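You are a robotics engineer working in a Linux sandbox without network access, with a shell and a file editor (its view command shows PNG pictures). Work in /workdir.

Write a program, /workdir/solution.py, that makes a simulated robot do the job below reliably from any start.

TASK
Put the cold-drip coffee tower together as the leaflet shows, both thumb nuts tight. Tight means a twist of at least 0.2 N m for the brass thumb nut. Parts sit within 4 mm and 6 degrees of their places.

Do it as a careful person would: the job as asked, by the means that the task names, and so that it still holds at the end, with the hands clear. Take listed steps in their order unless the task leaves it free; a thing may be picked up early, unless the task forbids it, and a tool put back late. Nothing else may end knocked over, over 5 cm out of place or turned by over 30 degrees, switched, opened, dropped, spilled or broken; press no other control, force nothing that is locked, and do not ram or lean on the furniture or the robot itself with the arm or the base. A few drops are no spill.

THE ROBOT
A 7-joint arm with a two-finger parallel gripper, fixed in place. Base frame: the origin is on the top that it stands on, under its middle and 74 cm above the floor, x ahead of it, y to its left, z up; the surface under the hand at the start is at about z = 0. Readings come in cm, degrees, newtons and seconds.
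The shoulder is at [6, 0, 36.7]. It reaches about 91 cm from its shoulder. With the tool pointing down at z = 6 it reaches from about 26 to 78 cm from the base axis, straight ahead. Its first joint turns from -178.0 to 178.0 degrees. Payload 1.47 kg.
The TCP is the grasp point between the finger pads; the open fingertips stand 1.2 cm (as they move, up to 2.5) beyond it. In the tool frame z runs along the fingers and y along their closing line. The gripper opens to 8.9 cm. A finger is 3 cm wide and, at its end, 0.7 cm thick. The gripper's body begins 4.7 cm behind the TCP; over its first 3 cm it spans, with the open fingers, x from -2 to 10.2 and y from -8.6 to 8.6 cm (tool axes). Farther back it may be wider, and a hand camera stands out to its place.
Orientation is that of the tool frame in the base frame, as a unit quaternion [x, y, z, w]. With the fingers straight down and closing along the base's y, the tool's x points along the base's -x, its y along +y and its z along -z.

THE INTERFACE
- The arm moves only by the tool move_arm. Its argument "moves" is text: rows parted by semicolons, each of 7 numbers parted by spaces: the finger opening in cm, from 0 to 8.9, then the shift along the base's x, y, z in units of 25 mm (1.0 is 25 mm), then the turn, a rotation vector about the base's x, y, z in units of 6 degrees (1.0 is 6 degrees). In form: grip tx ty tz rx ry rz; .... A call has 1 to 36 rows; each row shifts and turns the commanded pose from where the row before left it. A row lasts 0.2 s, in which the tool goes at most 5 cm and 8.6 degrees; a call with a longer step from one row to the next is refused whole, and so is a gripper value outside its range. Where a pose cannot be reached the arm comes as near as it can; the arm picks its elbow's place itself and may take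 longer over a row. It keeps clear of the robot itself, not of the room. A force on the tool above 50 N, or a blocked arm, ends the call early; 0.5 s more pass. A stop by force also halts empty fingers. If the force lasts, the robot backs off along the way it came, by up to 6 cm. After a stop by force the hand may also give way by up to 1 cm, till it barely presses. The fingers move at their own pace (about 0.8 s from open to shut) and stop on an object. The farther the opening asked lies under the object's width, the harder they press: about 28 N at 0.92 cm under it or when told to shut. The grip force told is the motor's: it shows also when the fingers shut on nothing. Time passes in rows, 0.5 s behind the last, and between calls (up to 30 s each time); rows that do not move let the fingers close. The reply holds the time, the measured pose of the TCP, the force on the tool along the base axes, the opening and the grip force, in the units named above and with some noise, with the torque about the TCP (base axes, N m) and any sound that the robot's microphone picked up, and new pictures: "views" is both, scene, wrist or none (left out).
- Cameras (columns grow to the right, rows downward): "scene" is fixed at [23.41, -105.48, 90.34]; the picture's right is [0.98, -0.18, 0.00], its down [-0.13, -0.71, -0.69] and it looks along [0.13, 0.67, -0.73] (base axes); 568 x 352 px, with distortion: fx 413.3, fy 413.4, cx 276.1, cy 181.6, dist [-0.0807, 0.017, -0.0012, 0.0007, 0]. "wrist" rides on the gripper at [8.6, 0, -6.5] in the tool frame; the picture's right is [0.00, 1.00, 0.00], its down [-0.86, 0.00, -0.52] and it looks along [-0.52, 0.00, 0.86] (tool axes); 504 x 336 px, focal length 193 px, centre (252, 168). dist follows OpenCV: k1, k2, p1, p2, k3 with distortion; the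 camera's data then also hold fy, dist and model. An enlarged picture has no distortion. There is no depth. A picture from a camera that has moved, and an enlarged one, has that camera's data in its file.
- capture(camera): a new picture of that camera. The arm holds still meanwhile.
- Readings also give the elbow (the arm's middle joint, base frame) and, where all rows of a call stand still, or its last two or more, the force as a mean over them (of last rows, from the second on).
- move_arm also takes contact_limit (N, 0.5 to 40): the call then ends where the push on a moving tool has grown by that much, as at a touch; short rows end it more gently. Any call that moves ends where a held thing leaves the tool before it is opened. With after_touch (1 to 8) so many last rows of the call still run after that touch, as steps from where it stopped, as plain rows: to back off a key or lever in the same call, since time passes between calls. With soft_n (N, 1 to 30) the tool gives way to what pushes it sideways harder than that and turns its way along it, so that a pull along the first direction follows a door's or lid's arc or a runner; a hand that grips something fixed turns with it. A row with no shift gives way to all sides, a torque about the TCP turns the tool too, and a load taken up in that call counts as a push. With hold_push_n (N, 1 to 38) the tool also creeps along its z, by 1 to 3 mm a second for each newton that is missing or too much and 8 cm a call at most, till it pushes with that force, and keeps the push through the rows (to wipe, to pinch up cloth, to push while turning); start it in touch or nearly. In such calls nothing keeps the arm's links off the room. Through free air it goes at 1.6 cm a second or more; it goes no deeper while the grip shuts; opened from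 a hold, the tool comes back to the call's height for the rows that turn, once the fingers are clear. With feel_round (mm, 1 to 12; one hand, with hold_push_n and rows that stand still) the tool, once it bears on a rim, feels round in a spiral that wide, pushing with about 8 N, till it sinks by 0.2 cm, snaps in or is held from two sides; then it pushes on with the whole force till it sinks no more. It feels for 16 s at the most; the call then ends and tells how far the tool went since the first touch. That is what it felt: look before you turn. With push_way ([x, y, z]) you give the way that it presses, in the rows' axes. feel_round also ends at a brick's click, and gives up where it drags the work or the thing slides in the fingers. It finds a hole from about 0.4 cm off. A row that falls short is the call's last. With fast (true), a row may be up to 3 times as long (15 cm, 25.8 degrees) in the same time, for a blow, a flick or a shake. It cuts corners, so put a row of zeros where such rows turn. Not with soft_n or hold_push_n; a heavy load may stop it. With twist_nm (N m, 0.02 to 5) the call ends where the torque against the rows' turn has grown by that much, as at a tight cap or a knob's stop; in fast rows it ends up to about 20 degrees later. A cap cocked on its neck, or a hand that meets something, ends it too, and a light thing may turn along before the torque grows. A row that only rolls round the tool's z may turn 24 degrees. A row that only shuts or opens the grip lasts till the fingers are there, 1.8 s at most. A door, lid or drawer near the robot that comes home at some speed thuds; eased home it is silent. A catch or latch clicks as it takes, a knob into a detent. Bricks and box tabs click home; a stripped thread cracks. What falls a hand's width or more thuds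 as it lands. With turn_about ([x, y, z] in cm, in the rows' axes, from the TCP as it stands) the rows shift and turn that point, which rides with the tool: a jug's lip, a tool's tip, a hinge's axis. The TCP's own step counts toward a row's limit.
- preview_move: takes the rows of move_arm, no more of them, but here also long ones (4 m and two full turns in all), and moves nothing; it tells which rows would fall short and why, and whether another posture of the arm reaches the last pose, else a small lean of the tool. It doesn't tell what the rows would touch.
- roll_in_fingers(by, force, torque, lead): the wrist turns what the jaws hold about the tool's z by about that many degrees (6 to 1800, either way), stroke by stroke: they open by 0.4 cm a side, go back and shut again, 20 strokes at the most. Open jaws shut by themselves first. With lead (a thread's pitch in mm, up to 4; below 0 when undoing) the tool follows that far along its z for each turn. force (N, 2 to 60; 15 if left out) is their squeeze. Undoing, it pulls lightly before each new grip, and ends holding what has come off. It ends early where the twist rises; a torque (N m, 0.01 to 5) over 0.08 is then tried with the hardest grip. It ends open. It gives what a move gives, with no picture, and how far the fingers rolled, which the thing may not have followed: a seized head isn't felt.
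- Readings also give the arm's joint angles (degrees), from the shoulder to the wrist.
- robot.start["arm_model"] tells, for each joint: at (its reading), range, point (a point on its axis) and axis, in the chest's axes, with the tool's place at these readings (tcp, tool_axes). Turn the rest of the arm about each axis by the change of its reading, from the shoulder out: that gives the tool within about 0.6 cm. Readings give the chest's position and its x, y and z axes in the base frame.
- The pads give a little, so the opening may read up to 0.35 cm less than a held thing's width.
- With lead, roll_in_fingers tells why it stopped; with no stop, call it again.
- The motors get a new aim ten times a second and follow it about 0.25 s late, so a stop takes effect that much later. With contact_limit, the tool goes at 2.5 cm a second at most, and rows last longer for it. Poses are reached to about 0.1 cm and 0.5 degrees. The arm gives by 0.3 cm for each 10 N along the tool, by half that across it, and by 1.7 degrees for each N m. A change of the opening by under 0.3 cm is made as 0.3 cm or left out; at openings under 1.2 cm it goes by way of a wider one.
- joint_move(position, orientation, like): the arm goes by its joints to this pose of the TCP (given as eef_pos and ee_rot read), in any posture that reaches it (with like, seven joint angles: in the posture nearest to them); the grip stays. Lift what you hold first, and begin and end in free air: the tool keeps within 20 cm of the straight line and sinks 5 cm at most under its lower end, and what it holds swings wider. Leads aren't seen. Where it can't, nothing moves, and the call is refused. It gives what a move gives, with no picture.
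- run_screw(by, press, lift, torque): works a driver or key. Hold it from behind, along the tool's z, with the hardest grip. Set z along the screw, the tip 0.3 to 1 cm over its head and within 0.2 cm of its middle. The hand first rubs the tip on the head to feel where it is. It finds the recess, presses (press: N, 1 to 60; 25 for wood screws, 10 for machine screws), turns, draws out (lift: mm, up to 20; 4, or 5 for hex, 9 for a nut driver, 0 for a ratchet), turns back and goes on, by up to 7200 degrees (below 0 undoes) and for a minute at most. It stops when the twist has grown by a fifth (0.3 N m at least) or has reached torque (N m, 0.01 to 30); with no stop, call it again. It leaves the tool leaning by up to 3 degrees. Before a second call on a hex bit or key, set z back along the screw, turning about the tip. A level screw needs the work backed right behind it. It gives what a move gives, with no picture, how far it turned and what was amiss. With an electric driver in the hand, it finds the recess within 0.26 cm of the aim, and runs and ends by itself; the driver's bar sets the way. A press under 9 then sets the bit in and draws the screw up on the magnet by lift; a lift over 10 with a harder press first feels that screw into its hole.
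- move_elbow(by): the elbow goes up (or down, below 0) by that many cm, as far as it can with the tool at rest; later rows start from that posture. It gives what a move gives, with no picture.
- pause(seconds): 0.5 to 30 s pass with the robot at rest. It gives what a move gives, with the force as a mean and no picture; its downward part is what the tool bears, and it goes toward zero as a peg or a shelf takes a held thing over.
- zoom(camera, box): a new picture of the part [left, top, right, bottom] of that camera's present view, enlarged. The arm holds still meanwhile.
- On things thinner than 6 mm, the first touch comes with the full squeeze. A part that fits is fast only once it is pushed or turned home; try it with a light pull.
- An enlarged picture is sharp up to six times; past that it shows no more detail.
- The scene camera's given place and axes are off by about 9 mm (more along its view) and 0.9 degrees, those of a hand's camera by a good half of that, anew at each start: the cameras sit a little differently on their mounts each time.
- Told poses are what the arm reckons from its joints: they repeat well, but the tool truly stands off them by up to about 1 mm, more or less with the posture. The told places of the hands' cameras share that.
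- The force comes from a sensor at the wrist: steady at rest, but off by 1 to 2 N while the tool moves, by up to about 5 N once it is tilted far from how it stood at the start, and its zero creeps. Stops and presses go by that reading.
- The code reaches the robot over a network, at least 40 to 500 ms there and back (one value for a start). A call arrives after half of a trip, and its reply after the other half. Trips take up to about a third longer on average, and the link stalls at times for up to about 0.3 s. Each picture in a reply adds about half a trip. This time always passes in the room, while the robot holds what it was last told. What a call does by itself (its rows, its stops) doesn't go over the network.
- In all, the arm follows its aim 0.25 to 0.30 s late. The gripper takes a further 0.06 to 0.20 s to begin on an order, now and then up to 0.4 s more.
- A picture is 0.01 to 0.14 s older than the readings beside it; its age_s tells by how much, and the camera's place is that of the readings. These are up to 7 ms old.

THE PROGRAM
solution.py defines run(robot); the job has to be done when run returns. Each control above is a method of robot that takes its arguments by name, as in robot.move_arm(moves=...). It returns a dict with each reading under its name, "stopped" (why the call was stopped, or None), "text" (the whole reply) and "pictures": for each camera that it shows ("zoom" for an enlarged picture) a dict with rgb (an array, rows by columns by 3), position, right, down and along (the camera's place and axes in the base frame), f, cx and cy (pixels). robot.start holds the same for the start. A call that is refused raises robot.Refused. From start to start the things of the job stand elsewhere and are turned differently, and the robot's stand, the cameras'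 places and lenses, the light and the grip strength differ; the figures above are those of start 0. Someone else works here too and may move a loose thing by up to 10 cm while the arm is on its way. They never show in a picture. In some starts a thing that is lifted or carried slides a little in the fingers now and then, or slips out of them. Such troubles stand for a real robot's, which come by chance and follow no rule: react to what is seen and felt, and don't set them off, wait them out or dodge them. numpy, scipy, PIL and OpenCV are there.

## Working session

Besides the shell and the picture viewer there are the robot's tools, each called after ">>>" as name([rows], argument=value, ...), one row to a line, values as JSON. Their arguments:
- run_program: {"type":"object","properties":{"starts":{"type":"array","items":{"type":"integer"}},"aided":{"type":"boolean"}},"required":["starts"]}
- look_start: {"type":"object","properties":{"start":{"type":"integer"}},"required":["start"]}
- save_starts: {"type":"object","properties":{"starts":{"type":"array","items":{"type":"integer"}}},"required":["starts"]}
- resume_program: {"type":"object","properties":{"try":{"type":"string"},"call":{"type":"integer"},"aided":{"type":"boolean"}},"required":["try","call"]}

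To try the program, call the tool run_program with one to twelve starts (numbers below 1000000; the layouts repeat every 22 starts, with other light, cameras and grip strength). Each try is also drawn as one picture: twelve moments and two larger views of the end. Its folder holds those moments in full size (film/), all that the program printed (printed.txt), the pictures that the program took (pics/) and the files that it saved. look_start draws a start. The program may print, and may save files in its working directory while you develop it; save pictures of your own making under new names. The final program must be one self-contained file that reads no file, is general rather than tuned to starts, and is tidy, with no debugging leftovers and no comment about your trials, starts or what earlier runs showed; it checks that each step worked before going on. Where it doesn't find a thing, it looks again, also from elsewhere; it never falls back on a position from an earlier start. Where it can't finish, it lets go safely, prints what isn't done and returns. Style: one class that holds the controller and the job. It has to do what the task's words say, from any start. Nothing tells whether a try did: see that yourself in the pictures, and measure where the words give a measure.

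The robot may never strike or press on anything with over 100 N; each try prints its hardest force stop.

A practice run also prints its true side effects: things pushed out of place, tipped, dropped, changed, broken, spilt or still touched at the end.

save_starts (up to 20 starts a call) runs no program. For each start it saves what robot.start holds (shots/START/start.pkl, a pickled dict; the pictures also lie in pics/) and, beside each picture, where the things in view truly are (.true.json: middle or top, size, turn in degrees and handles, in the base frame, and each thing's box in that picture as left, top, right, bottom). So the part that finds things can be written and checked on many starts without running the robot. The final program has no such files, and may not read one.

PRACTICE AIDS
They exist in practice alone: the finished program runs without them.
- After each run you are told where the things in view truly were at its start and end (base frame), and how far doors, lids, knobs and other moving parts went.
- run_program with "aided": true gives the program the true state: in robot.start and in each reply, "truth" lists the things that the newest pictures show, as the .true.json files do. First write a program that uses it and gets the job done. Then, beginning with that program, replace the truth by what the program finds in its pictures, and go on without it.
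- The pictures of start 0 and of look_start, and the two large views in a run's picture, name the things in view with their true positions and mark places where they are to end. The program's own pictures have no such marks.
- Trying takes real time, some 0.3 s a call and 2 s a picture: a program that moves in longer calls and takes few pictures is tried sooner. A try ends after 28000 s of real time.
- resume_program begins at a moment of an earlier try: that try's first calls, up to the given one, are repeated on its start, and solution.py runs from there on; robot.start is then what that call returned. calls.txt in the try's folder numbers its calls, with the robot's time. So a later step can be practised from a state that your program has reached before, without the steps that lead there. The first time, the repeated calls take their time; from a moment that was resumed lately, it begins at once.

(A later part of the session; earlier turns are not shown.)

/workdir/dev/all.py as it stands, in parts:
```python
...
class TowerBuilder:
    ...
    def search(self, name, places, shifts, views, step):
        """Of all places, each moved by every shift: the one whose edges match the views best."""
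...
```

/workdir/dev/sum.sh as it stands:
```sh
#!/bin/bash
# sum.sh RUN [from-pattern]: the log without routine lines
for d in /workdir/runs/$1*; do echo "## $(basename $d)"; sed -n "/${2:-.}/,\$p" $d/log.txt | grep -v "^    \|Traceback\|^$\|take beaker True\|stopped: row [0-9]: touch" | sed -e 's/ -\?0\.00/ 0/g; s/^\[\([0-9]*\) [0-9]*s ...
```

```bash
cd /workdir; cat src/c_vision.py; cat dev/hook.py; N=80 W=150 dev/sum.sh 037_start32
```

```text
    # ---- measuring parts in the hand camera's pictures

    def as_view(self, picture):
        axes = Rotation.from_matrix(np.c_[picture["right"], picture["down"], picture["along"]]).as_matrix()
        return Record(image=picture["rgb"].astype(np.float32), tool=pose(picture["position"], axes) @ inverse(LENS),
                      f=picture["f"], centre=np.array([picture["cx"], picture["cy"]]), fields={},
                      size=np.array(picture["rgb"].shape[1::-1]), opening=self.reading["gripper_width"], held=self.load)

    def foresee(self, tool):
        """The view, without its image, that the camera would have with the hand at a pose."""
        return Record(tool=tool, f=WIDE_F, centre=WIDE_SIZE / 2, size=WIDE_SIZE, opening=self.reading["gripper_width"],
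                      held=self.load)

    def eye(self, view):
        return (view.tool @ self.lens)[:3, 3]

    def project(self, view, points):
        local = carry(inverse(view.tool @ self.lens), points)
        return view.centre + view.f * local[..., :2] / np.maximum(local[..., 2:], 0.5)

    def pixels_per_cm(self, view, point):
        return view.f / max(carry(inverse(view.tool @ self.lens), [point])[0, 2], 1.0)

    def shown(self, view, points, name=None, place=None):
        """Which of the points, on the named part at that place, lie in the picture with nothing before them."""
        blockers = [(finger_solids(view.opening), view.tool @ ACROSS, 0.12), (HAND_SOLIDS[:1], view.tool, 0.12)]
        if name:
            blockers.append((shape_of(name).opaque, place, -0.04))
        if view.held and view.held[0] != name:
            blockers.append((shape_of(view.held[0]).solids, view.tool @ view.held[1], 0.25))
        blockers += [(shape_of(other).opaque, at, -0.04) for other, at in self.parts.items()
                     if other != name and np.linalg.norm((at[:3, 3] - points[0])[:2]) < 25]
        pixels, lifted = self.project(view, points), points + 0.2 * unit(self.eye(view) - points)
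        free = ((pixels > 3) & (pixels < view.size - 3)).all(axis=1)
        for solids, frame, grow in blockers:
            local = carry(inverse(frame), np.vstack([lifted[free], self.eye(view)]))
            hidden = np.zeros(len(local) - 1, bool)
            for solid in solids:
                hidden |= hidden_by(solid, local[:-1], local[-1], grow)
            free[free] = ~hidden
        return free

    def edges(self, name, place, view, spacing):
        """A part's edge points that a view shows: in the room, in the picture, and their normals there."""
        points, ways = outline(shape_of(name), place, self.eye(view), spacing)
        keep = self.shown(view, points, name, place)
        points, ways = points[keep], ways[keep]
        pixels = self.project(view, points)
        tangent = unit(self.project(view, points + 0.01 * ways) - pixels)
        return points, pixels, tangent[:, ::-1] * [1, -1]

    def search(self, name, places, shifts, views, step):
        """Of all places, each moved by every shift: the one whose edges match the views best."""
        best = (-np.inf, places[0])
        for place in places:
            total, count = np.zeros(len(shifts)), 10
            for view in views:
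                points, _, normals = self.edges(name, place, view, 0.6)
                if len(points):
                    blur = max(0.8, round(1.2 * step * self.pixels_per_cm(view, places[0][:3, 3])) / 2)
                    if blur not in view.fields:
                        view.fields[blur] = edge_field(view.image, blur)
                    field = sample(view.fields[blur], self.project(view, points + shifts[:, None]))
                    doubled = np.c_[normals[:, 0] ** 2 - normals[:, 1] ** 2, 2 * normals.prod(axis=1)]
                    total, count = total + np.einsum("snk,nk->s", field, doubled), count + len(points)
            if total.max() / count > best[0]:
                best = (total.max() / count, pose(shifts[total.argmax()]) @ place)
        return best[1]

    def refine(self, name, start, views, freedom, with_lens=False, slack=(0.12, 0.06, 0.03), hold=0.0):
        """Slide a part along the twists in freedom till its edges lie on those in the views.

        Gives the place and the share of its edges that were found. With with_lens, the camera's seat
        on the hand is fitted along with it. hold: so many edge points' worth of pull back to the start.
        """
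        place, gone = start, np.zeros(len(freedom) + 6 * with_lens)
        arms = skin(shape_of(name).solids, 1.5) @ start[:3, :3].T
        moves = freedom[:, None, :3] + np.radians(np.cross(freedom[:, None, 3:], arms))
        levers = np.r_[np.linalg.norm(moves, axis=2).mean(axis=1), np.zeros(6 * with_lens)]
        for width in slack:
            terms = []
            for view in views:
                points, pixels, normals = self.edges(name, place, view, 0.2)
                if len(points) < 8:
                    continue
                scale = view.f / carry(inverse(view.tool @ self.lens), points)[:, 2]
                spread = np.maximum(width * scale, 0.6)
                offsets, clear = edge_peaks(view.image, pixels, normals, np.ceil(2.5 * spread.max()),
                                            max(3, 0.22 * np.median(scale)))
                pull = np.stack([((self.project(view, points + 0.01 * axis) - pixels) * normals).sum(axis=1) / 0.01
                                 for axis in np.eye(3)], axis=1)
                slopes = np.c_[pull, np.radians(np.cross(points - place[:3, 3], pull))] @ freedom.T
                if with_lens:
                    axes = view.tool[:3, :3]
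                    slopes = np.c_[slopes, -pull @ axes, -np.radians(np.cross(points - self.eye(view), pull)) @ axes]
                terms.append((slopes / spread[:, None], offsets / spread[:, None], clear))
            if not terms:
                return place, 0.0
            change, stiffness = 0 * gone, hold * (levers / width) ** 2
            for _ in range(8):
                normal, push, found = np.diag(0.05 + stiffness), -stiffness * gone, []
                for slopes, offsets, clear in terms:
                    votes = clear * np.exp(-0.5 * (offsets - (slopes @ change)[:, None]) ** 2)
                    mass = votes.sum(axis=1)
                    weight = mass / (mass + 0.15)
                    normal = normal + slopes.T @ (slopes * weight[:, None])
                    push = push + slopes.T @ (weight * (votes * offsets).sum(axis=1) / (mass + 1e-9))
                    found.append(votes.max(axis=1))
                change = np.linalg.solve(normal, push)
            place, gone = nudge(place, change[:len(freedom)] @ freedom), gone + change
            if with_lens:
                self.lens = nudge(self.lens, change[len(freedom):])
        found = np.concatenate(found)
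        return place, float(np.minimum(2 * found, 1).sum() / (len(found) + 5))
# development instrumentation, appended to the program by build.py
import pickle as _pk, time as _time, traceback as _tb, os as _os, json as _json
_NAMES={'coffee tower stand':'stand','clear beaker':'beaker','dark shelf':'dark shelf','amber grounds cup':'cup','coffee filter':'filter','pale shelf':'pale shelf','blue water tank':'tank','wooden tank lid':'lid','brass drip valve':'valve','brass thumb nut':'nut','wooden valve holder':'holder'}
class _Proxy:
    def __init__(s,robot,n=0): s._r=robot; s.n=n; s.start=robot.start; s.Refused=robot.Refused; s.log=open('log.txt','w'); s.truth=robot.start.get('truth'); s.t0=_time.time(); s.raw=open('raw.txt','w'); s.pic=None; s.j=[]
    def __getattr__(s,name):
        def f(**kw):
            s.n+=1
            try: r=getattr(s._r,name)(**kw)
            except s._r.Refused as e:
                s.say('REFUSED',name,_f(kw.get('like',[]),0),'from',_f(s.j,0)); raise
            if r.get('truth'): s.truth=r['truth']
            s.j=r.get('joint angles',s.j)
            a={k:(v if k!='moves' else f'{v.count(";")+1} rows {v.split(";")[-1]}') for k,v in kw.items()}
            print(s.n,name,a,{k:r.get(k) for k in ('time','eef_pos','contact_force','moment','gripper_width','gripper_force','joint angles','stopped') if r.get(k) is not None},r['text'] if name in('roll_in_fingers',) or 'sound' in r['text'] or 'would fall short' in r else '',file=s.raw,flush=True)
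            if r.get('stopped') and name!='roll_in_fingers' and not (kw.get('contact_limit') in (3.5,7)): s.say('  stopped:',name,r['stopped'].replace('the force on the tool changed by as much as was asked','touch')[:70].split(';')[0],r['eef_pos'])
            if name=='roll_in_fingers': s.say('  roll',r['fingers rolled'],r['eef_pos'][2],'torque' in str(r['stopped']))
            for k in r:
                if 'sound' in k or 'heard' in k: s.say('  SOUND',r[k])
            if 'would fall short' in r: s.say('  short:',r['text'][:260].replace('\n',' '))
            return r
        return f
    def say(s,*a): print(f'[{s.n} {_time.time()-s.t0:.0f}s]',*a,file=s.log,flush=True)
def _f(a,d=2): return '['+' '.join(f'{v:.{d}f}' for v in np.ravel(a))+']'
def _wrap(name,after):
    orig=getattr(TowerBuilder,name,None)
    if orig is None: return
    def f(self,*a,**k):
        old=Record(parts=dict(self.parts),in_hand=self.in_hand,tool=self.tool,t=_time.time(),held=self.held)
        r=orig(self,*a,**k); m=after(self,old,r,*a,**k)
        if m: self.robot.say(name,m)
        return r
    setattr(TowerBuilder,name,f)
def _state(s): return {k:v for k,v in s.__dict__.items() if k not in('robot','reading','align','mishaps')}
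def _ck(s,tag): _pk.dump((s.robot.n,_state(s)),open(f'ck_{s.robot.n}_{tag.replace(" ","")}.pkl','wb'))
_ref=TowerBuilder.refine
def _refine(s,name,place,views,freedom,*a,**k):
    r=_ref(s,name,place,views,freedom,*a,**k); s.robot.last=r if getattr(s.robot,'__dict__',{}).get('ln')!=s.robot.n or r[1]>s.robot.last[1] else s.robot.last; s.robot.ln=s.robot.n
    if len(views)<=3 and views and (views[-1].f>200 or s.held==name) and k.get('slack',(0,))[0]!=.25:
        _os.makedirs('fit',exist_ok=True)
        vs=[Record(**{**v.__dict__,'image':cv2.imencode('.png',v.image.astype(np.uint8))[1],'fields':{}}) for v in views]
        _pk.dump(dict(name=name,start=place,place=r[0],share=r[1],views=vs,freedom=freedom,state=_state(s),truth=s.robot.truth),open(f'fit/{s.robot.n:04d}_{name.replace(" ","")}.pkl','wb'))
    return r
TowerBuilder.refine=_refine
_fc=TowerBuilder.find_clutter
def _clut(s,views):
    _pk.dump((s.robot.start.get('truth'),_state(s),[Record(**{**v.__dict__,'image':v.image.astype(np.uint8),'fields':{}}) for v in views]),open('survey.pkl','wb')); return _fc(s,views)
TowerBuilder.find_clutter=_clut
_wrap('survey',lambda s,o,r:(_ck(s,'survey'),f'lens {_f(twist_between(LENS,s.lens))} missing {set(STEPS)-set(s.parts)} clutter {len(s.clutter)}')[1])
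_wrap('choose_grasp',lambda s,o,r,n,*a,**k:f'{n} cost {r.cost:.1f} {_time.time()-o.t:.0f}s '+(f'pick {_f(to_polar(r.tool),0)} w{r.grip.width} grip {_f(r.grip.pose[:3,3],1)}' if np.isfinite(r.cost) else '') if r.cost>7 else '')
def _ins(s,o,r,n,*a):
    t=twist_between(o.parts[n],s.parts[n]); e=_terr(s,n,s.parts[n])
    if (a and s.robot.last[1]<.7) or e or s.robot.last[1]<.65 or np.abs(t[:3]).max()>.25: return f'{n} {bool(r)} q{s.robot.last[1]:.2f} {_f(t[[0,1,5]])}{e}'
_wrap('inspect',_ins)
_wrap('relocate',lambda s,o,r,n,*a:f'{n} {_f(s.parts[n][:3,3],1)} tilt {tilt_of(s.parts[n]):.0f}{_terr(s,n,s.parts[n])}')
def _terr(s,n,T):
    c=carry(T,[[0,0,{'valve':4.35,'lid':1.0}.get(n,shape_of(n).height/2)]])[0]; ts=[t for t in s.robot.truth or [] if _NAMES.get(t['name'])==n.rstrip(' 12')]
    if not ts: return ''
    t=min(ts,key=lambda t:np.linalg.norm(t['centre']-c)); e=c-t['centre']; ti=tilt_of(T)-t.get('tilt',0)
    return f' TRUTH-ERR {_f(e,1)} tilt {ti:.0f}' if np.abs(e).max()>.25 or abs(ti)>2.5 else ''
def _mh(s,o,r,*a,**k):
    t=twist_between(o.in_hand,s.in_hand); e=_terr(s,s.held,r)
    if e or s.robot.last[1]<.65 or np.abs(t[:3]).max()>.15 or np.abs(t[3:]).max()>1: return f'q{s.robot.last[1]:.2f} {_f(t)} w{s.reading["gripper_width"]}{e}'
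_wrap('measure_held',_mh)
_wrap('find_tower',lambda s,o,r:_f(twist_between(o.parts['stand'],s.parts['stand'])))
_wrap('take',lambda s,o,r,n,*a:f'{n} {r} F{s.reading["gripper_force"]}' if not r or n=='beaker' else '')
_wrap('put_aside',lambda s,o,r:f'{o.held} at {_f(to_polar(s.parts[o.held])[:3],0)}')
_wrap('review',lambda s,o,r,n:f'{n} {r} q{s.robot.last[1]:.2f} {_f(twist_between(o.parts[n],s.parts[n]))}{_terr(s,n,s.parts[n])}' if not r or s.robot.last[1]<.7 or _terr(s,n,s.parts[n]) or np.abs(twist_between(o.parts[n],s.parts[n])/[1,1,1,15,15,15]).max()>.15 else '')
_wrap('align',lambda s,o,r,g:f'{_f(twist_between(g,r))}' if np.abs(twist_between(g,r)/[1,1,3,8,8,8]).max()>.08 else '')
_wrap('reach',lambda s,o,r,t,*a:'' if r else (_pk.dump((_state(s),{k:v for k,v in s.reading.items() if k!='pictures'},t,a),open(f'noway_{s.robot.n}.pkl','wb')),f'FAILED {_f(to_polar(t),0)}')[1])
_wrap('can_follow',lambda s,o,r,*a:'' if r else 'NO')
_ins0=TowerBuilder.insert
def _insert(s,name):
    n=[0]; al=s.align
    def a(g): n[0]+=1; return al(g)
    s.align=a
    try: return _ins0(s,name)
    finally:
        del s.align
        if n[0]>1: s.robot.say('insert tries',n[0])
TowerBuilder.insert=_insert
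_fit=TowerBuilder.fit
def _fit2(s,name):
    _ck(s,name); s.robot.say('=====',name,'t',s.reading['time']); return _fit(s,name)
TowerBuilder.fit=_fit2
_ti=Trouble.__init__
def _tinit(e,*a): _ti(e,*a); _P and _P[0].say('TROUBLE',*a,_f(_P[1].tool[:3,3],0))
Trouble.__init__=_tinit; _P=[]
_bld=TowerBuilder.build
def _build(s):
    try: return _bld(s)
    except Trouble: raise
    except Exception: s.robot.say('CRASH',_tb.format_exc()); _ck(s,'crash'); raise
TowerBuilder.build=_build
def run(robot):
    b=TowerBuilder(_Proxy(robot)); _P[:]=[b.robot,b]
    if robot.start.get('time',0)>0:
        b.robot.n,st=_pk.load(open(open('/workdir/dev/resume').read().strip(),'rb')); b.__dict__.update(st); b.aim=st.get('aim',b.tool)
    try: b.work()
    except Exception: b.robot.say(_tb.format_exc()); _ck(b,'crash')
    b.robot.say('END',b.done,'t',b.reading['time'])
def _dump(s,tag,name,views,**k):
    vs=[Record(**{**v.__dict__,'image':cv2.imencode('.png',v.image.astype(np.uint8))[1],'fields':{}}) for v in views]
    _pk.dump(dict(name=name,views=vs,state=_state(s),truth=s.robot.truth,**k),open(f'{tag}_{s.robot.n:04d}_{name.replace(" ","")}.pkl','wb'))
_wrap('find',lambda s,o,r,n,views,maps:_dump(s,'find',n,views,place=r) if s.lost is not None else '')
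_wrap('patches',lambda s,o,r,n,views,near:(_dump(s,'patch',n,views,near=near),' '.join(_f(p,0) for p in r))[1])
_wrap('best_rest',lambda s,o,r,n,spot,views:(_dump(s,'rest',n,views,spot=spot,place=r[0]),f'{n} q{r[1]:.2f} tilt {tilt_of(r[0]):.0f} views {len(views)}')[1])
## 037_start32
52 reach FAILED [31 108 38 -0 0 -0]
52 reach FAILED [31 108 44 -0 0 -0]
60 survey lens [0.06 0.30 -0.55 -0.15 -0.08 -0.41] missing set() clutter 1257
60=beaker 93=darkshelf 
130 insert tries 2
132=cup 
156 measure_held q0.79 [0.09 0 0.01 0 1.65 0] w4.88
160 measure_held q0.89 [-0.08 0 -0.05 0 -1.85 0] w4.88
171=filter 204=paleshelf 237=nut1 
279 align [0.00 0.09 -0.02 0.12 0.02 -0.21]
295 insert tries 2
390.0 0.0 0.0 0.0 
308 review nut 1 True q0.69 [-0.06 0.02 -0.04 -1.70 -4.30 -0.02]
318 inspect nut 1 False q0.44 [0.00 0 0]
337 review nut 1 False q0.36 [0.00 0 0 0 0 0]
398 reach FAILED [31 108 38 -0 0 -0]
398 reach FAILED [31 108 44 -0 0 -0]
406 TROUBLE the nut 1 was not found [51 -3 38]
410 inspect nut 1 True q0.62 [-0.10 -1.35 0]
1000.0 740.0T 45.0 
430 review nut 1 True q0.90 [0.20 0.18 0.15 -1.23 1.40 -0.03]
444   stopped: row 5: the held thing left the tool [39.49, 13.99, 29.53]
444 TROUBLE the nut 1 slipped out of the fingers [39 14 30]
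459 review nut 1 True q0.56 [0.00 -0.03 -0.01 8.38 -1.23 0.09]
463 inspect nut 1 True q0.88 [-0.11 -1.09 0]
0.0T 45.0 
496   stopped: row 5: the held thing left the tool [39.15, 13.93, 29.72]
496 TROUBLE the nut 1 slipped out of the fingers [39 14 30]
508   stopped: joint_move the arm was blocked (forearm on something outside) [30.8, 19.0, 36.77]
509 TROUBLE the arm was stopped on its way [31 19 39]
513 inspect nut 1 True q0.88 [-0.37 -1.20 0]
22.0T 45.0 
532 TROUBLE the nut 1 could not be fitted [32 7 33]
534 END ['beaker', 'dark shelf', 'cup', 'filter', 'pale shelf'] t 1088.5
```

```bash
cd /workdir; ls runs/037_start32 | head -50; sed -n '/^2[6-9][0-9] \|^3[0-4][0-9] /p' runs/037_start32/raw.txt | grep -v "zoom\|pause\|preview" | cut -c1-330 | sed -e "s/'eef_pos'/p/; s/'contact_force'/F/; s/'gripper_width'/w/; s/'gripper_force'/gf/; s/'joint angles': \[[^]]*\]//" | head -60
```

```text
calls.txt
ck_132_cup.pkl
ck_171_filter.pkl
ck_204_paleshelf.pkl
ck_237_nut1.pkl
ck_60_beaker.pkl
ck_60_survey.pkl
ck_93_darkshelf.pkl
film
film.png
find_0349_nut1.pkl
find_0361_nut1.pkl
find_0406_nut1.pkl
fit
log.txt
noway_398.pkl
noway_52.pkl
pics
printed.txt
raw.txt
solution.py
survey.pkl
261 joint_move {'position': [39.35366125237363, 15.256168451612178, 29.074813406602836], 'like': [24.575897530124337, -17.668894974679006, 0.03088878309549159, 141.29211447967083, -0.05366862166013675, 56.025738361838506, 8.772700953978557], 'orientation': [0.990429580304439, 0.1379842032778101, 0.0030695991786480995, -0.0004285
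262 move_arm {'moves': '2 rows  1.5000 0.0065 0.0063 -0.2810 -0.0040 -0.0037 -0.0059'} {'time': 456.9, p: [39.45, 15.27, 27.72], F: [0.1, -0.9, -0.9], 'moment': [0.14, 0.0, 0.03], w: 2.64, gf: 28.8, } 
265 move_arm {'moves': '1 rows 1.5000 -0.0237 -0.0115 -0.0201 0.0000 0.0000 0.0000'} {'time': 459.9, p: [39.25, 15.31, 27.58], F: [0.1, -1.0, -1.0], 'moment': [0.14, -0.01, 0.02], w: 2.64, gf: 27.3, } 
268 move_arm {'moves': '1 rows 1.5000 0.0278 -0.0228 0.0281 0.0000 0.0000 0.0000'} {'time': 462.8, p: [39.43, 15.22, 27.68], F: [-0.1, -1.1, -1.0], 'moment': [0.17, -0.03, 0.02], w: 2.64, gf: 28.2, } 
271 move_arm {'moves': '1 rows 1.5000 -0.0326 -0.0063 -0.0039 0.0000 0.0000 0.0000'} {'time': 465.8, p: [39.35, 15.17, 27.68], F: [0.0, -1.0, -1.1], 'moment': [0.15, -0.02, 0.02], w: 2.64, gf: 28.1, } 
274 move_arm {'moves': '1 rows 1.5000 0.0117 0.0229 -0.0039 0.0000 0.0000 0.0000'} {'time': 468.8, p: [39.36, 15.18, 27.69], F: [0.2, -1.2, -1.0], 'moment': [0.18, 0.01, 0.02], w: 2.64, gf: 28.3, } 
277 move_arm {'moves': '1 rows 1.5000 0.0116 0.0229 -0.0040 0.0000 0.0000 0.0000'} {'time': 471.8, p: [39.37, 15.32, 27.65], F: [0.2, -1.0, -0.9], 'moment': [0.15, 0.01, 0.02], w: 2.64, gf: 28.1, } 
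280 move_arm {'moves': '9 rows  1.5000 0.0000 0.0000 -0.0591 0.0000 0.0000 0.0000', 'contact_limit': 3.5} {'time': 475.8, p: [39.39, 15.31, 27.0], F: [0.2, -1.2, -1.1], 'moment': [0.17, 0.01, 0.02], w: 2.64, gf: 27.8, , 'sto
281 move_arm {'moves': '1 rows 1.5000 0.0000 0.0000 0.2400 0.0000 0.0000 0.0000'} {'time': 476.9, p: [39.33, 15.31, 27.59], F: [0.1, -1.1, -1.2], 'moment': [0.16, 0.01, 0.01], w: 2.64, gf: 27.6, } 
284 move_arm {'moves': '1 rows 1.5000 -0.0068 -0.0365 -0.0237 0.0000 0.0000 0.0000'} {'time': 479.8, p: [39.34, 15.17, 27.63], F: [0.4, -1.1, -1.0], 'moment': [0.16, 0.03, 0.02], w: 2.64, gf: 28.0, } 
287 move_arm {'moves': '1 rows 1.5000 0.0048 0.0277 -0.0123 0.0000 0.0000 0.0000'} {'time': 482.8, p: [39.38, 15.33, 27.49], F: [0.5, -1.0, -1.1], 'moment': [0.16, 0.05, 0.02], w: 2.64, gf: 27.5, } 
290 move_arm {'moves': '1 rows 1.5000 -0.0053 -0.0362 0.0349 0.0000 0.0000 0.0000'} {'time': 485.8, p: [39.36, 15.17, 27.59], F: [0.6, -1.0, -0.9], 'moment': [0.16, 0.08, 0.01], w: 2.64, gf: 27.7, } 
293 move_arm {'moves': '9 rows  1.5000 0.0000 0.0000 -0.0565 0.0000 0.0000 0.0000', 'contact_limit': 7} {'time': 490.3, p: [39.35, 15.25, 26.44], F: [-0.6, 0.0, 1.3], 'moment': [0.18, 0.04, 0.03], w: 2.64, gf: 27.9, } 
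294 move_arm {'moves': '1 rows 3.9000 0.0000 0.0000 0.0000 0.0000 0.0000 0.0000'} {'time': 491.6, p: [39.39, 15.19, 26.37], F: [0.4, -1.0, -0.5], 'moment': [0.16, 0.04, 0.01], w: 3.84, gf: 0.0, } 
295 move_arm {'moves': '4 rows  3.9000 0.0000 0.0000 0.7000 0.0000 0.0000 0.0000'} {'time': 493.2, p: [39.3, 15.17, 33.32], F: [0.4, -1.0, -0.7], 'moment': [0.15, 0.04, 0.02], w: 3.84, gf: 0.0, } 
296 move_arm {'moves': '1 rows 3.9000 0.0000 0.0000 0.0000 0.0000 0.0000 0.0000'} {'time': 494.3, p: [39.33, 15.19, 33.31], F: [0.4, -1.1, -0.5], 'moment': [0.16, 0.05, 0.02], w: 3.84, gf: 0.1, } 
297 joint_move {'position': [39.25938583350595, 15.216449922245427, 30.446754853768915], 'like': [24.584494849973055, -18.600951578593083, 2.842170943040401e-14, 139.65059240618223, 0.0, 58.95030879813271, -3.2779751458109843], 'orientation': [0.9705853761684238, 0.24075719629495235, 4.3202155561125386e-07, -8.126636372036874e-0
300 move_arm {'moves': '11 rows  3.9000 0.0026 0.0012 -0.1463 -0.0004 -0.0006 0.0009', 'contact_limit': 5} {'time': 500.6, p: [39.37, 15.2, 26.38], F: [0.6, -1.0, -0.7], 'moment': [0.15, 0.06, 0.01], w: 3.84, gf: 0.2, } 
301 roll_in_fingers {'by': 1000, 'torque': 0.23, 'lead': 1.25} {'time': 540.3, p: [39.2, 15.27, 26.23], F: [0.5, -0.9, -0.7], 'moment': [0.15, 0.05, 0.04], w: 2.6, gf: 28.1, , 'stopped': 'the arm has no room for the str
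302 roll_in_fingers {'by': 1000, 'torque': 0.23, 'lead': 1.25} {'time': 562.7, p: [39.2, 15.27, 26.21], F: [0.5, -0.9, -0.6], 'moment': [0.15, 0.04, 0.03], w: 2.6, gf: 28.2, , 'stopped': 'the arm has no room for the str
303 roll_in_fingers {'by': 1000, 'torque': 0.23, 'lead': 1.25} {'time': 584.8, p: [39.19, 15.27, 26.19], F: [0.5, -1.0, -0.7], 'moment': [0.18, 0.04, 0.03], w: 2.6, gf: 28.2, , 'stopped': 'the arm has no room for the st
304 roll_in_fingers {'by': 45, 'force': 60, 'torque': 0.4, 'lead': 1.25} {'time': 610.2, p: [39.19, 15.27, 26.18], F: [0.7, -0.9, -0.6], 'moment': [0.16, 0.06, 0.02], w: 2.6, gf: 26.9, , 'stopped': 'the arm has no room 
305 move_arm {'moves': '1 rows 3.9000 0.0000 0.0000 0.0000 0.0000 0.0000 0.0000'} {'time': 611.7, p: [39.19, 15.27, 26.18], F: [0.6, -1.0, -0.7], 'moment': [0.15, 0.06, 0.02], w: 3.93, gf: 0.0, } 
306 move_arm {'moves': '4 rows  3.9000 0.0000 0.0000 0.7000 0.0000 0.0000 0.0000'} {'time': 612.7, p: [39.21, 15.27, 26.16], F: [0.5, -1.2, -0.8], 'moment': [0.18, 0.05, 0.02], w: 3.93, gf: 0.0, } 
309 move_arm {'moves': '1 rows 3.9000 0.0000 0.0000 0.0000 0.0000 0.0000 0.0000'} {'time': 616.0, p: [39.21, 15.27, 26.16], F: [0.5, -1.2, -0.8], 'moment': [0.19, 0.05, 0.02], w: 3.93, gf: 0.0, } 
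310 joint_move {'position': [44.30913222756953, 13.379035046090511, 28.86289468882545], 'like': [-56.99804766237411, -21.25797643236624, 69.4419122396455, 129.3084233680165, 24.963070398616534, 65.00315416448696, 7.347377409649965], 'orientation': [0.9960698479712394, -0.07798755979610181, -0.03981064174074581, -0.01333833886926
311 joint_move {'position': [53.58613851913512, 9.426096015739466, 29.149232340903165], 'like': [-58.69609532474823, 11.284047135267514, 69.28382447929101, 118.61684673603298, -1.9738592027669313, 56.006308328973915, -160.70524518070008], 'orientation': [0.07058359996881924, 0.994408240422526, 0.0781767529715356, -0.007655200196
312 joint_move {'position': [46.42211567513171, 12.074592041483415, 29.167616397198152], 'like': [-16.98779420496261, -4.90215469257943, 34.649698966761406, 126.85735691788298, -1.0262842284301428, 60.82149220365618, -151.94497824493678], 'orientation': [0.08750892999677624, 0.9951401421094804, -0.04182327937860282, -0.017002883
313 joint_move {'position': [39.20999944286588, 15.269999747461066, 34.44675526942155], 'like': [24.720506914823005, -21.088356520426373, 0.015573454231798678, 135.09786709973298, -0.07870925409335428, 65.63667607833844, -143.18471130917348], 'orientation': [0.10494439408657062, 0.9944730688903684, 0.000999469704351308, 0.002998
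314 joint_move {'position': [39.259385278363965, 15.216449668263289, 34.44675526699698], 'like': [24.584494849973083, -20.75157212064559, 2.842170943040401e-14, 134.73655805574896, -2.842170943040401e-14, 66.01496386836124, -3.277975145810956], 'orientation': [0.9705853761684242, 0.24075719629495257, 4.304971924876996e-07, -8.09
315 joint_move {'position': [34.029651612528426, 14.42708940528127, 35.844529964337816], 'like': [26.573690970896592, -29.416748971623548, -0.09305700153376506, 138.64667920728175, 1.0876294313145536, 73.43634935407215, 13.946234311889668], 'orientation': [0.9940123807446214, 0.10634445730929389, -0.025091627807139305, -0.000808
316 joint_move {'position': [39.25938583350595, 15.216449922245427, 30.446754853768915], 'like': [24.584494849973055, -18.600951578593083, 2.842170943040401e-14, 139.65059240618223, 0.0, 58.95030879813271, -3.2779751458109843], 'orientation': [0.9705853761684238, 0.24075719629495235, 4.3202155561125386e-07, -8.126636372036874e-0
319 move_arm {'moves': '4 rows  3.9000 0.0000 0.0000 0.7000 0.0000 0.0000 0.0000'} {'time': 642.6, p: [39.26, 15.2, 37.42], F: [0.3, -1.0, -1.0], 'moment': [0.15, 0.03, 0.0], w: 3.93, gf: 0.0, } 
323 joint_move {'position': [33.94552268116432, 12.41507703389191, 37.42000034580007], 'like': [23.92722193623331, -33.92197834405505, -0.0025658878132901464, 139.64748294830338, 0.040211590757735394, 74.50013658051284, -3.7413167648003594], 'orientation': [0.9710165074222054, 0.23900406308739017, -0.002000035324906249, 2.497367
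328 joint_move {'position': [34.61846171626789, 24.05754075630246, 37.42000032569442], 'like': [40.00993175602801, -19.87519535662159, -0.015834924284149565, 129.03775351941835, 0.10117356486483686, 71.04316684385077, 12.306421043068582], 'orientation': [0.9710165074472002, 0.23900406298645288, -0.002000035251935875, 7.036866856
333 joint_move {'position': [43.901537211351865, 6.342458743655373, 37.42000031631585], 'like': [9.506245926790342, -17.792007078075073, 0.003112571588985702, 127.21765600593488, -0.017267356464799377, 70.80288847529656, -18.140671975327848], 'orientation': [0.9710165074123867, 0.2390040631264052, -0.002000035429668514, -1.23732
338 joint_move {'position': [36.897586753663575, 14.18940056658911, 34.00000047244159], 'like': [24.666468964802107, -32.70251784824262, 0.0, 146.64980646080744, 0.0, 58.05271157927831, 0.0], 'orientation': [0.9745421091630553, 0.21307677506430667, 0.0681466211589723, -0.014899779220985294]} {'time': 664.5, p: [36.92, 14
340 capture {'camera': 'wrist'} {} 
341 joint_move {'position': [34.124224992091605, 20.153388301662588, 34.00000047625645], 'like': [35.62480304703706, -31.844837983609693, 0.0, 146.26438100890914, 0.0, 56.98087427809219, 2.842170943040401e-14], 'orientation': [0.9493835326381422, 0.3050403957226865, 0.07138102952442882, -0.0229349854349367]} {'time': 667.7, 'eef
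343 capture {'camera': 'wrist'} {} 
344 joint_move {'position': [43.80372728745565, 17.36097494177924, 34.00000050832959], 'like': [24.666468964802107, -21.75161500201517, 0.0, 141.28682864610903, 0.0, 44.865203685597635, 2.842170943040401e-14], 'orientation': [0.96788368767802, 0.2116209580568006, 0.1325799820265412, -0.02898768020661543]} {'time': 670.9, 'eef_po
346 capture {'camera': 'wrist'} {} 
347 joint_move {'position': [39.61402988319477, 8.199273532153274, 34.00000047625642], 'like': [13.70813488256718, -31.844837983609693, 0.0, 146.2643810089092, 0.0, 56.98087427809213, 0.0], 'orientation': [0.9900588550577898, 0.11900503598079384, 0.07443927341716249, -0.008947597777787147]} {'time': 674.1, p: [39.61, 8.1
349 capture {'camera': 'wrist'} {} 
```

```bash
cd /workdir; sed -n '/^30[0-9] /p' runs/037_start32/raw.txt | grep -v "zoom\|pause\|preview" | sed -e "s/'eef_pos'/p/; s/'contact_force'/F/; s/'gripper_width'/w/; s/'gripper_force'/gf/" | cut -c1-620 | head -12; grep -A14 "^301 " runs/037_start32/raw.txt | cut -c1-300 | tail -13; sed -n 1,400p src/hand.py | sed -n 60,171p
```

```text
300 move_arm {'moves': '11 rows  3.9000 0.0026 0.0012 -0.1463 -0.0004 -0.0006 0.0009', 'contact_limit': 5} {'time': 500.6, p: [39.37, 15.2, 26.38], F: [0.6, -1.0, -0.7], 'moment': [0.15, 0.06, 0.01], w: 3.84, gf: 0.2, 'joint angles': [22.7, -15.0, 1.7, 143.6, 0.8, 51.5, -4.3]} 
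301 roll_in_fingers {'by': 1000, 'torque': 0.23, 'lead': 1.25} {'time': 540.3, p: [39.2, 15.27, 26.23], F: [0.5, -0.9, -0.7], 'moment': [0.15, 0.05, 0.04], w: 2.6, gf: 28.1, 'joint angles': [-55.3, -53.8, 69.5, 139.9, 51.9, 74.1, 175.5], 'stopped': 'the arm has no room for the strokes'} time: 540.3
302 roll_in_fingers {'by': 1000, 'torque': 0.23, 'lead': 1.25} {'time': 562.7, p: [39.2, 15.27, 26.21], F: [0.5, -0.9, -0.6], 'moment': [0.15, 0.04, 0.03], w: 2.6, gf: 28.2, 'joint angles': [-55.3, -53.8, 69.5, 139.9, 51.9, 74.1, 175.4], 'stopped': 'the arm has no room for the strokes'} time: 562.7
303 roll_in_fingers {'by': 1000, 'torque': 0.23, 'lead': 1.25} {'time': 584.8, p: [39.19, 15.27, 26.19], F: [0.5, -1.0, -0.7], 'moment': [0.18, 0.04, 0.03], w: 2.6, gf: 28.2, 'joint angles': [-55.3, -53.8, 69.5, 139.9, 51.9, 74.1, 175.4], 'stopped': 'the arm has no room for the strokes'} time: 584.8
304 roll_in_fingers {'by': 45, 'force': 60, 'torque': 0.4, 'lead': 1.25} {'time': 610.2, p: [39.19, 15.27, 26.18], F: [0.7, -0.9, -0.6], 'moment': [0.16, 0.06, 0.02], w: 2.6, gf: 26.9, 'joint angles': [-55.3, -53.8, 69.6, 139.9, 51.9, 74.0, 175.4], 'stopped': 'the arm has no room for the strokes'} time: 610.2
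305 move_arm {'moves': '1 rows 3.9000 0.0000 0.0000 0.0000 0.0000 0.0000 0.0000'} {'time': 611.7, p: [39.19, 15.27, 26.18], F: [0.6, -1.0, -0.7], 'moment': [0.15, 0.06, 0.02], w: 3.93, gf: 0.0, 'joint angles': [-55.3, -53.8, 69.6, 140.0, 51.9, 74.0, 175.4]} 
306 move_arm {'moves': '4 rows  3.9000 0.0000 0.0000 0.7000 0.0000 0.0000 0.0000'} {'time': 612.7, p: [39.21, 15.27, 26.16], F: [0.5, -1.2, -0.8], 'moment': [0.18, 0.05, 0.02], w: 3.93, gf: 0.0, 'joint angles': [-55.3, -53.8, 69.6, 140.0, 51.9, 74.0, 175.4]} 
309 move_arm {'moves': '1 rows 3.9000 0.0000 0.0000 0.0000 0.0000 0.0000 0.0000'} {'time': 616.0, p: [39.21, 15.27, 26.16], F: [0.5, -1.2, -0.8], 'moment': [0.19, 0.05, 0.02], w: 3.93, gf: 0.0, 'joint angles': [-55.3, -53.8, 69.6, 140.0, 51.9, 74.0, 175.4]} 
ee_rot: [0.105, 0.994, 0.001, 0.003]
contact_force: [0.5, -0.9, -0.7]
moment: [0.15, 0.05, 0.04]
gripper_width: 2.6
gripper_force: 28.1
joint angles: [-55.3, -53.8, 69.5, 139.9, 51.9, 74.1, 175.5]
elbow: [-2.8, 21.38, 55.5]
chest position: [-0.02, 0.01, 36.73]
chest axes: [[1.0, 0.0, 0.0], [0.0, 1.0, 0.0], [0.0, 0.0, 1.0]]
fingers rolled: 390.0
strokes: 6
stopped: the arm has no room for the strokes
302 roll_in_fingers {'by': 1000, 'torque': 0.23, 'lead': 1.25} {'time': 562.7, 'eef_pos': [39.2, 15.27, 26.21], 'contact_force': [0.5, -0.9, -0.6], 'moment': [0.15, 0.04, 0.03], 'gripper_width': 2.6, 'gripper_force': 28.2, 'joint angles': [-55.3, -53.8, 69.5, 139.9, 51.9, 74.1, 175.4], 'stopped': 't
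    span = np.linalg.norm(wrist - SHOULDER, axis=-1, keepdims=True)
    out, level = (wrist - SHOULDER) / span, unit(np.cross(EZ, wrist - SHOULDER))
    dip = np.degrees(np.arccos(np.clip((35.12 ** 2 + span ** 2 - 29.77 ** 2) / (2 * 35.12 * span), -1, 1)))
    under, beside = dot(np.cross(level, out), pivot), dot(level, pivot)
    sine = dot(out, pivot) / np.tan(np.radians(dip + 12.75)) / np.hypot(under, beside)
    swivel = np.degrees(np.arctan2(under, beside) + np.arcsin(np.clip(sine, -1, 1)))
    side = swing(level, out, -swivel)
    lower = swing(out, side, dip)
    return Record(wrist=wrist, elbow=wrist - 35.12 * lower, forearm=swing(lower, side, 12.75), side=side,
                  spare=64.89 - span[..., 0], swivel=(np.abs(swivel) + 3000 * np.maximum(np.abs(sine) - 1, 0))[..., 0])


def posture(tools, roll=0):
    """The arm (joint angles, swivel, reach to spare) for tool poses, with the elbow up and the wrist near a roll."""
    along = tools[..., :3, 2]
    flange = tools[..., :3, 3] - 24.68 * along
    plain = unit(np.cross(np.cross(along, np.cross(EZ, flange - SHOULDER)), along))
    rolls = np.linspace(-90, 90, 37).reshape(-1, *[1] * along.ndim)
    trial = elbow_for(flange, along, swing(plain, along, rolls))
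    cost = trial.swivel ** 2 + (60 * lack(trial.spare, 0.3)) ** 2 + (0.6 * (rolls[..., 0] - roll)) ** 2
    weights = np.exp((cost.min(axis=0) - cost) / 60)[..., None]
    pivot = swing(plain, along, (weights * rolls).sum(axis=0) / weights.sum(axis=0))
    arm = elbow_for(flange, along, pivot)
    upper = swing(unit(arm.elbow - SHOULDER), arm.side, -10.16)
    hinge = np.cross(EZ, upper)
    hinge = unit(hinge * np.sign(dot(hinge, arm.side)) + 0.005 * arm.side * [1, 1, 0])
    arm.joints = np.stack([angle_about(EZ, EY, hinge), angle_about(hinge, EZ, upper),
                           angle_about(upper, hinge, arm.side), angle_about(arm.side, upper, -arm.forearm) + 180,
                           angle_about(arm.forearm, arm.side, pivot), angle_about(pivot, arm.forearm, along),
                           angle_about(along, -pivot, tools[..., :3, 1])], axis=-1)
    return arm


def arm_frames(joints):
    """The frames of the arm's seven joints and, last, that of the tool."""
    frames = [np.eye(4)]
    for (offset, axis), angle in zip(ARM, np.moveaxis(joints, -1, 0)):
        frames.append(frames[-1] @ pose(offset) @ turn(axis, angle))
    return frames[1:] + [frames[-1] @ pose(14.97 * EZ) @ turn(EZ, 180)]


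def track(joints, tools):
    """The joint angles for nearby tool poses, by the least motion of the joints, as the arm itself goes there."""
    *frames, tool = arm_frames(joints)
    axes = np.stack([frame[..., :3, :3] @ axis for frame, (_, axis) in zip(frames, ARM)], axis=-2)
    levers = np.stack([(tool - frame)[..., :3, 3] for frame in frames], axis=-2)
    effects = np.concatenate([np.radians(np.cross(axes, levers)), axes], axis=-1)
    damped = np.swapaxes(effects, -1, -2) @ effects + 1e-5 * np.eye(6)
    pull = np.linalg.solve(damped, twist_between(tool, tools)[..., None])
    return joints + (effects @ pull)[..., 0]


def unflipped(joints):
    """The same postures, with the shoulder's joints set so that the upper arm is not rolled over."""
    over = np.sign(joints[..., 2:3]) * (np.abs(joints[..., 2:3]) > 90)
    return (joints * (1 - 2 * np.abs(over) * np.eye(7)[1]) + 180 * over * [1, 0, -1, 0, 0, 0, 0] + 180) % 360 - 180


def arm_gap(joints, cloud):
    """How near the arm's links come to a cloud of points, to the table, and to the berth that the robot gives its mast.

    A wall may stand right behind the robot, so the elbow also keeps over the robot's own plate.
    """
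    frames, tree = arm_frames(joints), cKDTree(cloud)
    elbow, wrist = ((frames[joint][..., :3, 3] - SHOULDER)[..., :2] for joint in (3, 5))
    gaps = [16.5 + dot(elbow, unit(wrist))[..., 0]]
    for joint, first, second, radius in LINKS:
        count = int(np.linalg.norm(np.subtract(second, first)) / 2) + 2
        centres = carry(frames[joint], np.linspace(first, second, count))
        gaps.append(np.minimum(tree.query(centres, distance_upper_bound=9)[0], centres[..., 2]).min(axis=-1) - radius)
        gaps.append(3 * (np.linalg.norm((centres - MAST)[..., :2], axis=-1).min(axis=-1) - radius - 6.3))
    return np.minimum(np.min(gaps, axis=0), 4)


def joint_play(joints):
    return (JOINT_PLAY - np.abs(joints - JOINT_MIDDLE)).min(axis=-1)


def to_polar(tool):
    """A tool pose as radius, bearing, height, lean (two angles) and spin about the arm's first axis."""
    x, y, z = tool[:3, 3] - SHOULDER * [1, 1, 0]
    bearing = np.degrees(np.arctan2(y, x))
    local = turn(EZ, -bearing) @ tool @ DOWN
    lean = unit(np.cross(EZ, local[:3, 2])) * np.degrees(np.arccos(np.clip(local[2, 2], -1, 1)))
    upright = turn(lean, -1) @ local
    return np.array([np.hypot(x, y), bearing, z, *lean[:2], angle_about(EZ, EX, upright[:3, 0])])


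def from_polar(polar):
    radius, bearing, z, lean_x, lean_y, spin = np.moveaxis(np.asarray(polar, float), -1, 0)
    offset = pose(np.stack([radius, 0 * z, z], axis=-1))
    lean = turn(np.stack([lean_x, lean_y, 0 * z], axis=-1), 1)
    return pose(SHOULDER * [1, 1, 0]) @ turn(EZ, bearing) @ offset @ lean @ turn(EZ, spin) @ DOWN


def without_repeats(stations):
    """Stations of the joints, less those on the way that hardly differ from the first or the last."""
    ends = np.array([stations[0], stations[-1]])
    between = [station for station in stations[1:-1]
               if np.linalg.norm((ends - station) * JOINT_LEVERS, axis=1).min() > 2]
    return [ends[0], *between, ends[1]]


def sweep(stations, step):
    """Joint angles along straight lines between stations, the hand going about so far from each to the next."""
    steps = [stations[0]]
    for first, second in zip(stations, stations[1:]):
        count = int(np.linalg.norm((second - first) * JOINT_LEVERS) / step) + 1
        steps += list(np.linspace(first, second, count + 1)[1:])
    return np.array(steps)
```

```bash
cd /workdir; cat > /tmp/rolls.py <<'E'
import re,sys,glob,ast
for d in sorted(glob.glob('/workdir/runs/03[3-7]_*')):
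    try: L=open(d+'/raw.txt').read()
    except: continue
    prev=None; out=[]
    lines=L.split('\n')
    for i,l in enumerate(lines):
        m=re.match(r"(\d+) (\w+) .*'joint angles': (\[[^]]*\])",l)
        if not m: continue
        j=ast.literal_eval(m.group(3))
        if m.group(2)=='roll_in_fingers':
            t='\n'.join(lines[i:i+16]); r=re.search(r'fingers rolled: ([\d.-]+)',t).group(1); s=re.search(r'strokes: (\d+)',t).group(1)
            st=re.search(r"'stopped': '([^']*)'",l)
            if "'by': 1000" in l: out.append(f"{[round(v) for v in prev]}->{[round(v) for v in j]} {r}/{s} {st.group(1)[:12] if st else ''}")
        prev=j
    print(d[-11:]); 
    for o in out[:4]: print('   ',o)
E
python3 /tmp/rolls.py | head -110
```

```text
033_start20
    [-43, 17, -1, 105, 0, 57, -5]->[-19, 20, -28, 104, 10, 59, 89] 1000.0/7 
    [-19, 20, -28, 104, 10, 59, 89]->[-3, 25, -46, 104, 20, 60, 173] 990.0/7 
    [-3, 25, -46, 104, 20, 60, 173]->[-26, 19, -20, 105, 7, 57, 8] 182.0/4 the twist at
    [-46, -7, 0, 136, 0, 51, 5]->[-35, -7, -11, 135, -2, 51, 107] 1000.0/7 
033_start21
    [-17, 0, -1, 128, 0, 52, 2]->[-11, 0, -8, 128, 0, 52, 101] 1000.0/7 
    [-11, 0, -8, 128, 0, 52, 101]->[-9, 0, -9, 129, 0, 50, 152] 950.0/6 
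    [-9, 0, -9, 129, 0, 50, 152]->[-9, 1, -9, 129, 0, 50, 9] 260.0/4 the twist at
    [-8, -23, 0, 150, 0, 53, 0]->[-44, -27, 35, 150, 18, 55, 86] 1000.0/7 
033_start25
    [21, -11, 0, 140, 0, 52, 0]->[4, -12, 16, 140, 4, 51, 96] 1000.0/7 
    [4, -12, 16, 140, 4, 51, 96]->[-3, -11, 23, 140, 6, 51, 154] 960.0/6 
    [-3, -11, 23, 140, 6, 51, 154]->[14, -10, 6, 141, 2, 50, -31] 206.0/4 the twist at
    [34, 4, 2, 123, 0, 53, 2]->[25, 4, 11, 123, -2, 53, 103] 1000.0/7 
033_start29
    [-26, 13, 0, 112, 0, 56, 0]->[-8, 14, -20, 112, 6, 55, 96] 1000.0/7 
    [-8, 14, -20, 112, 6, 55, 96]->[1, 15, -29, 113, 8, 54, 154] 960.0/6 
    [1, 15, -29, 113, 8, 54, 154]->[-19, 13, -7, 113, 2, 53, -42] 206.0/4 the twist at
    [-17, -9, -1, 138, 0, 51, -4]->[-18, -9, 0, 138, 0, 51, 96] 1000.0/7 
033_start49
    [-23, 8, -5, 118, 1, 54, -1]->[-10, 9, -18, 118, 3, 53, 98] 1000.0/7 
    [-10, 9, -18, 118, 3, 53, 98]->[-3, 10, -25, 118, 5, 54, 157] 960.0/6 
    [-3, 10, -25, 118, 5, 54, 157]->[-18, 9, -10, 118, 2, 53, -39] 206.0/4 the twist at
    [-22, -16, -1, 145, -1, 52, 5]->[-28, -17, 5, 146, 2, 51, 103] 1000.0/7 
034_start23
    [27, 6, 3, 120, 0, 53, 2]->[23, 6, 6, 121, -1, 52, 102] 1000.0/7 
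    [23, 6, 6, 121, -1, 52, 102]->[24, 6, 6, 122, -1, 51, 153] 950.0/6 
    [24, 6, 6, 122, -1, 51, 153]->[17, 6, 13, 122, -2, 50, 26] 205.0/4 the twist at
    [43, 17, 0, 105, 0, 57, 3]->[41, 18, 2, 106, -1, 57, 104] 1000.0/7 
034_start24
    [-67, 7, -1, 120, 0, 54, 1]->[-36, 8, -33, 120, 6, 54, 98] 1000.0/7 
    [-36, 8, -33, 120, 6, 54, 98]->[-24, 10, -46, 120, 10, 54, 154] 960.0/6 
    [-24, 10, -46, 120, 10, 54, 154]->[-39, 8, -30, 120, 6, 53, -27] 206.0/4 the twist at
    [-60, -16, 1, 144, 0, 51, -1]->[-82, -16, 23, 144, 7, 52, 93] 1000.0/7 
034_start28
    [-14, -9, -2, 138, 0, 51, 6]->[-18, -9, 2, 138, 0, 51, 106] 1000.0/7 
    [-18, -9, 2, 138, 0, 51, 106]->[-20, -8, 4, 138, 0, 51, 155] 950.0/6 
    [-20, -8, 4, 138, 0, 51, 155]->[-7, -8, -9, 138, -2, 50, -28] 208.0/4 the twist at
    [-2, -33, 0, 158, 0, 56, -5]->[-6, -33, 4, 158, 3, 55, 92] 1000.0/7 
034_start42
    [-42, 18, -2, 105, 0, 58, -5]->[-19, 20, -28, 105, 11, 58, 88] 1000.0/7 
    [-19, 20, -28, 105, 11, 58, 88]->[-4, 25, -46, 105, 21, 59, 172] 990.0/7 
    [-4, 25, -46, 105, 21, 59, 172]->[-26, 19, -20, 106, 8, 57, 7] 182.0/4 the twist at
    [-46, -7, 0, 135, 0, 52, 5]->[-34, -6, -12, 135, -1, 51, 106] 1000.0/7 
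034_start43
    [-17, 0, -2, 128, 0, 52, 2]->[-11, 0, -8, 128, 0, 52, 102] 1000.0/7 
    [-11, 0, -8, 128, 0, 52, 102]->[-9, 1, -10, 128, 1, 51, 151] 950.0/6 
    [-9, 1, -10, 128, 1, 51, 151]->[-10, 1, -9, 128, 0, 52, -28] 213.0/4 the twist at
    [-8, -23, 0, 150, 0, 53, 1]->[-33, -24, 24, 150, 12, 54, 90] 1000.0/7 
034_start44
    [-41, 25, -1, 94, 1, 61, -2]->[-19, 28, -29, 94, 15, 62, 89] 1000.0/7 
    [-19, 28, -29, 94, 15, 62, 89]->[-6, 34, -46, 93, 28, 65, 172] 990.0/7 
    [-6, 34, -46, 93, 28, 65, 172]->[-28, 27, -18, 94, 10, 62, 12] 184.0/4 the twist at
    [-39, 0, -3, 128, 0, 52, -2]->[-25, 1, -18, 127, 0, 52, 98] 1000.0/7 
035_start15
036_start10
036_start15
037_start26
    [-28, -6, -2, 135, 0, 52, 0]->[-24, -6, -6, 135, -1, 50, 100] 1000.0/7 
    [-24, -6, -6, 135, -1, 50, 100]->[-25, -6, -5, 136, -2, 50, 151] 950.0/6 
    [-25, -6, -5, 136, -2, 50, 151]->[-13, -6, -16, 136, -3, 50, -45] 208.0/4 the twist at
    [-11, 0, -1, 128, 0, 52, 5]->[-7, 0, -5, 128, -1, 51, 106] 1000.0/7 
037_start30
    [27, -10, -2, 138, 0, 51, -4]->[8, -10, 16, 138, 4, 52, 93] 1000.0/7 
    [8, -10, 16, 138, 4, 52, 93]->[0, -10, 24, 139, 5, 50, 152] 960.0/6 
    [0, -10, 24, 139, 5, 50, 152]->[17, -9, 8, 140, 2, 49, -40] 207.0/4 the twist at
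    [40, 4, 0, 123, 0, 53, -1]->[29, 5, 12, 124, 0, 52, 100] 1000.0/7 
037_start31
037_start32
    [23, -15, 2, 144, 1, 52, -4]->[-55, -54, 70, 140, 52, 74, 176] 390.0/6 the arm has 
    [-55, -54, 70, 140, 52, 74, 176]->[-55, -54, 70, 140, 52, 74, 175] 0.0/3 the arm has 
    [-55, -54, 70, 140, 52, 74, 175]->[-55, -54, 70, 140, 52, 74, 175] 0.0/3 the arm has 
    [24, -17, -1, 145, -1, 52, -5]->[3, -16, 19, 144, 7, 51, 90] 1000.0/7 
037_start33
    [9, -9, 0, 137, 0, 52, 4]->[-2, -9, 11, 138, 2, 51, 103] 1000.0/7 
    [-2, -9, 11, 138, 2, 51, 103]->[-6, -9, 15, 138, 4, 50, 152] 950.0/6 
    [-6, -9, 15, 138, 4, 50, 152]->[7, -8, 2, 138, 1, 50, -28] 233.0/4 the twist at
    [24, 4, 0, 124, 0, 53, -4]->[18, 4, 7, 124, -1, 53, 97] 1000.0/7 
037_start34
    [-112, -34, 17, 157, 11, 56, -2]->[-110, -33, 16, 157, 10, 56, 99] 1000.0/7 
    [-110, -33, 16, 157, 10, 56, 99]->[-148, -49, 50, 155, 39, 67, 175] 1000.0/7 
    [-148, -49, 50, 155, 39, 67, 175]->[-124, -36, 29, 157, 19, 58, 120] 134.0/3 the twist at
    [-85, -32, 17, 156, 11, 55, 1]->[-91, -32, 22, 156, 14, 56, 98] 1000.0/7 
037_start35
    [-22, -2, -2, 130, 0, 52, 2]->[-16, -2, -7, 131, -1, 51, 103] 1000.0/7 
    [-16, -2, -7, 131, -1, 51, 103]->[-15, -2, -9, 131, 0, 52, 153] 950.0/6 
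    [-15, -2, -9, 131, 0, 52, 153]->[-12, -2, -12, 131, -1, 51, -44] 206.0/4 the twist at
    [-11, -26, -1, 152, -1, 54, 2]->[-48, -30, 34, 151, 20, 56, 86] 1000.0/7 Traceback (most recent call last):
  File "/tmp/rolls.py", line 12, in <module>
    t='\n'.join(lines[i:i+16]); r=re.search(r'fingers rolled: ([\d.-]+)',t).group(1); s=re.search(r'strokes: (\d+)',t).group(1)
                                                                                        ^^^^^^^^^^^^^^^^^^^^^^^^^^^^^^^^^^^^
AttributeError: 'NoneType' object has no attribute 'group'
```

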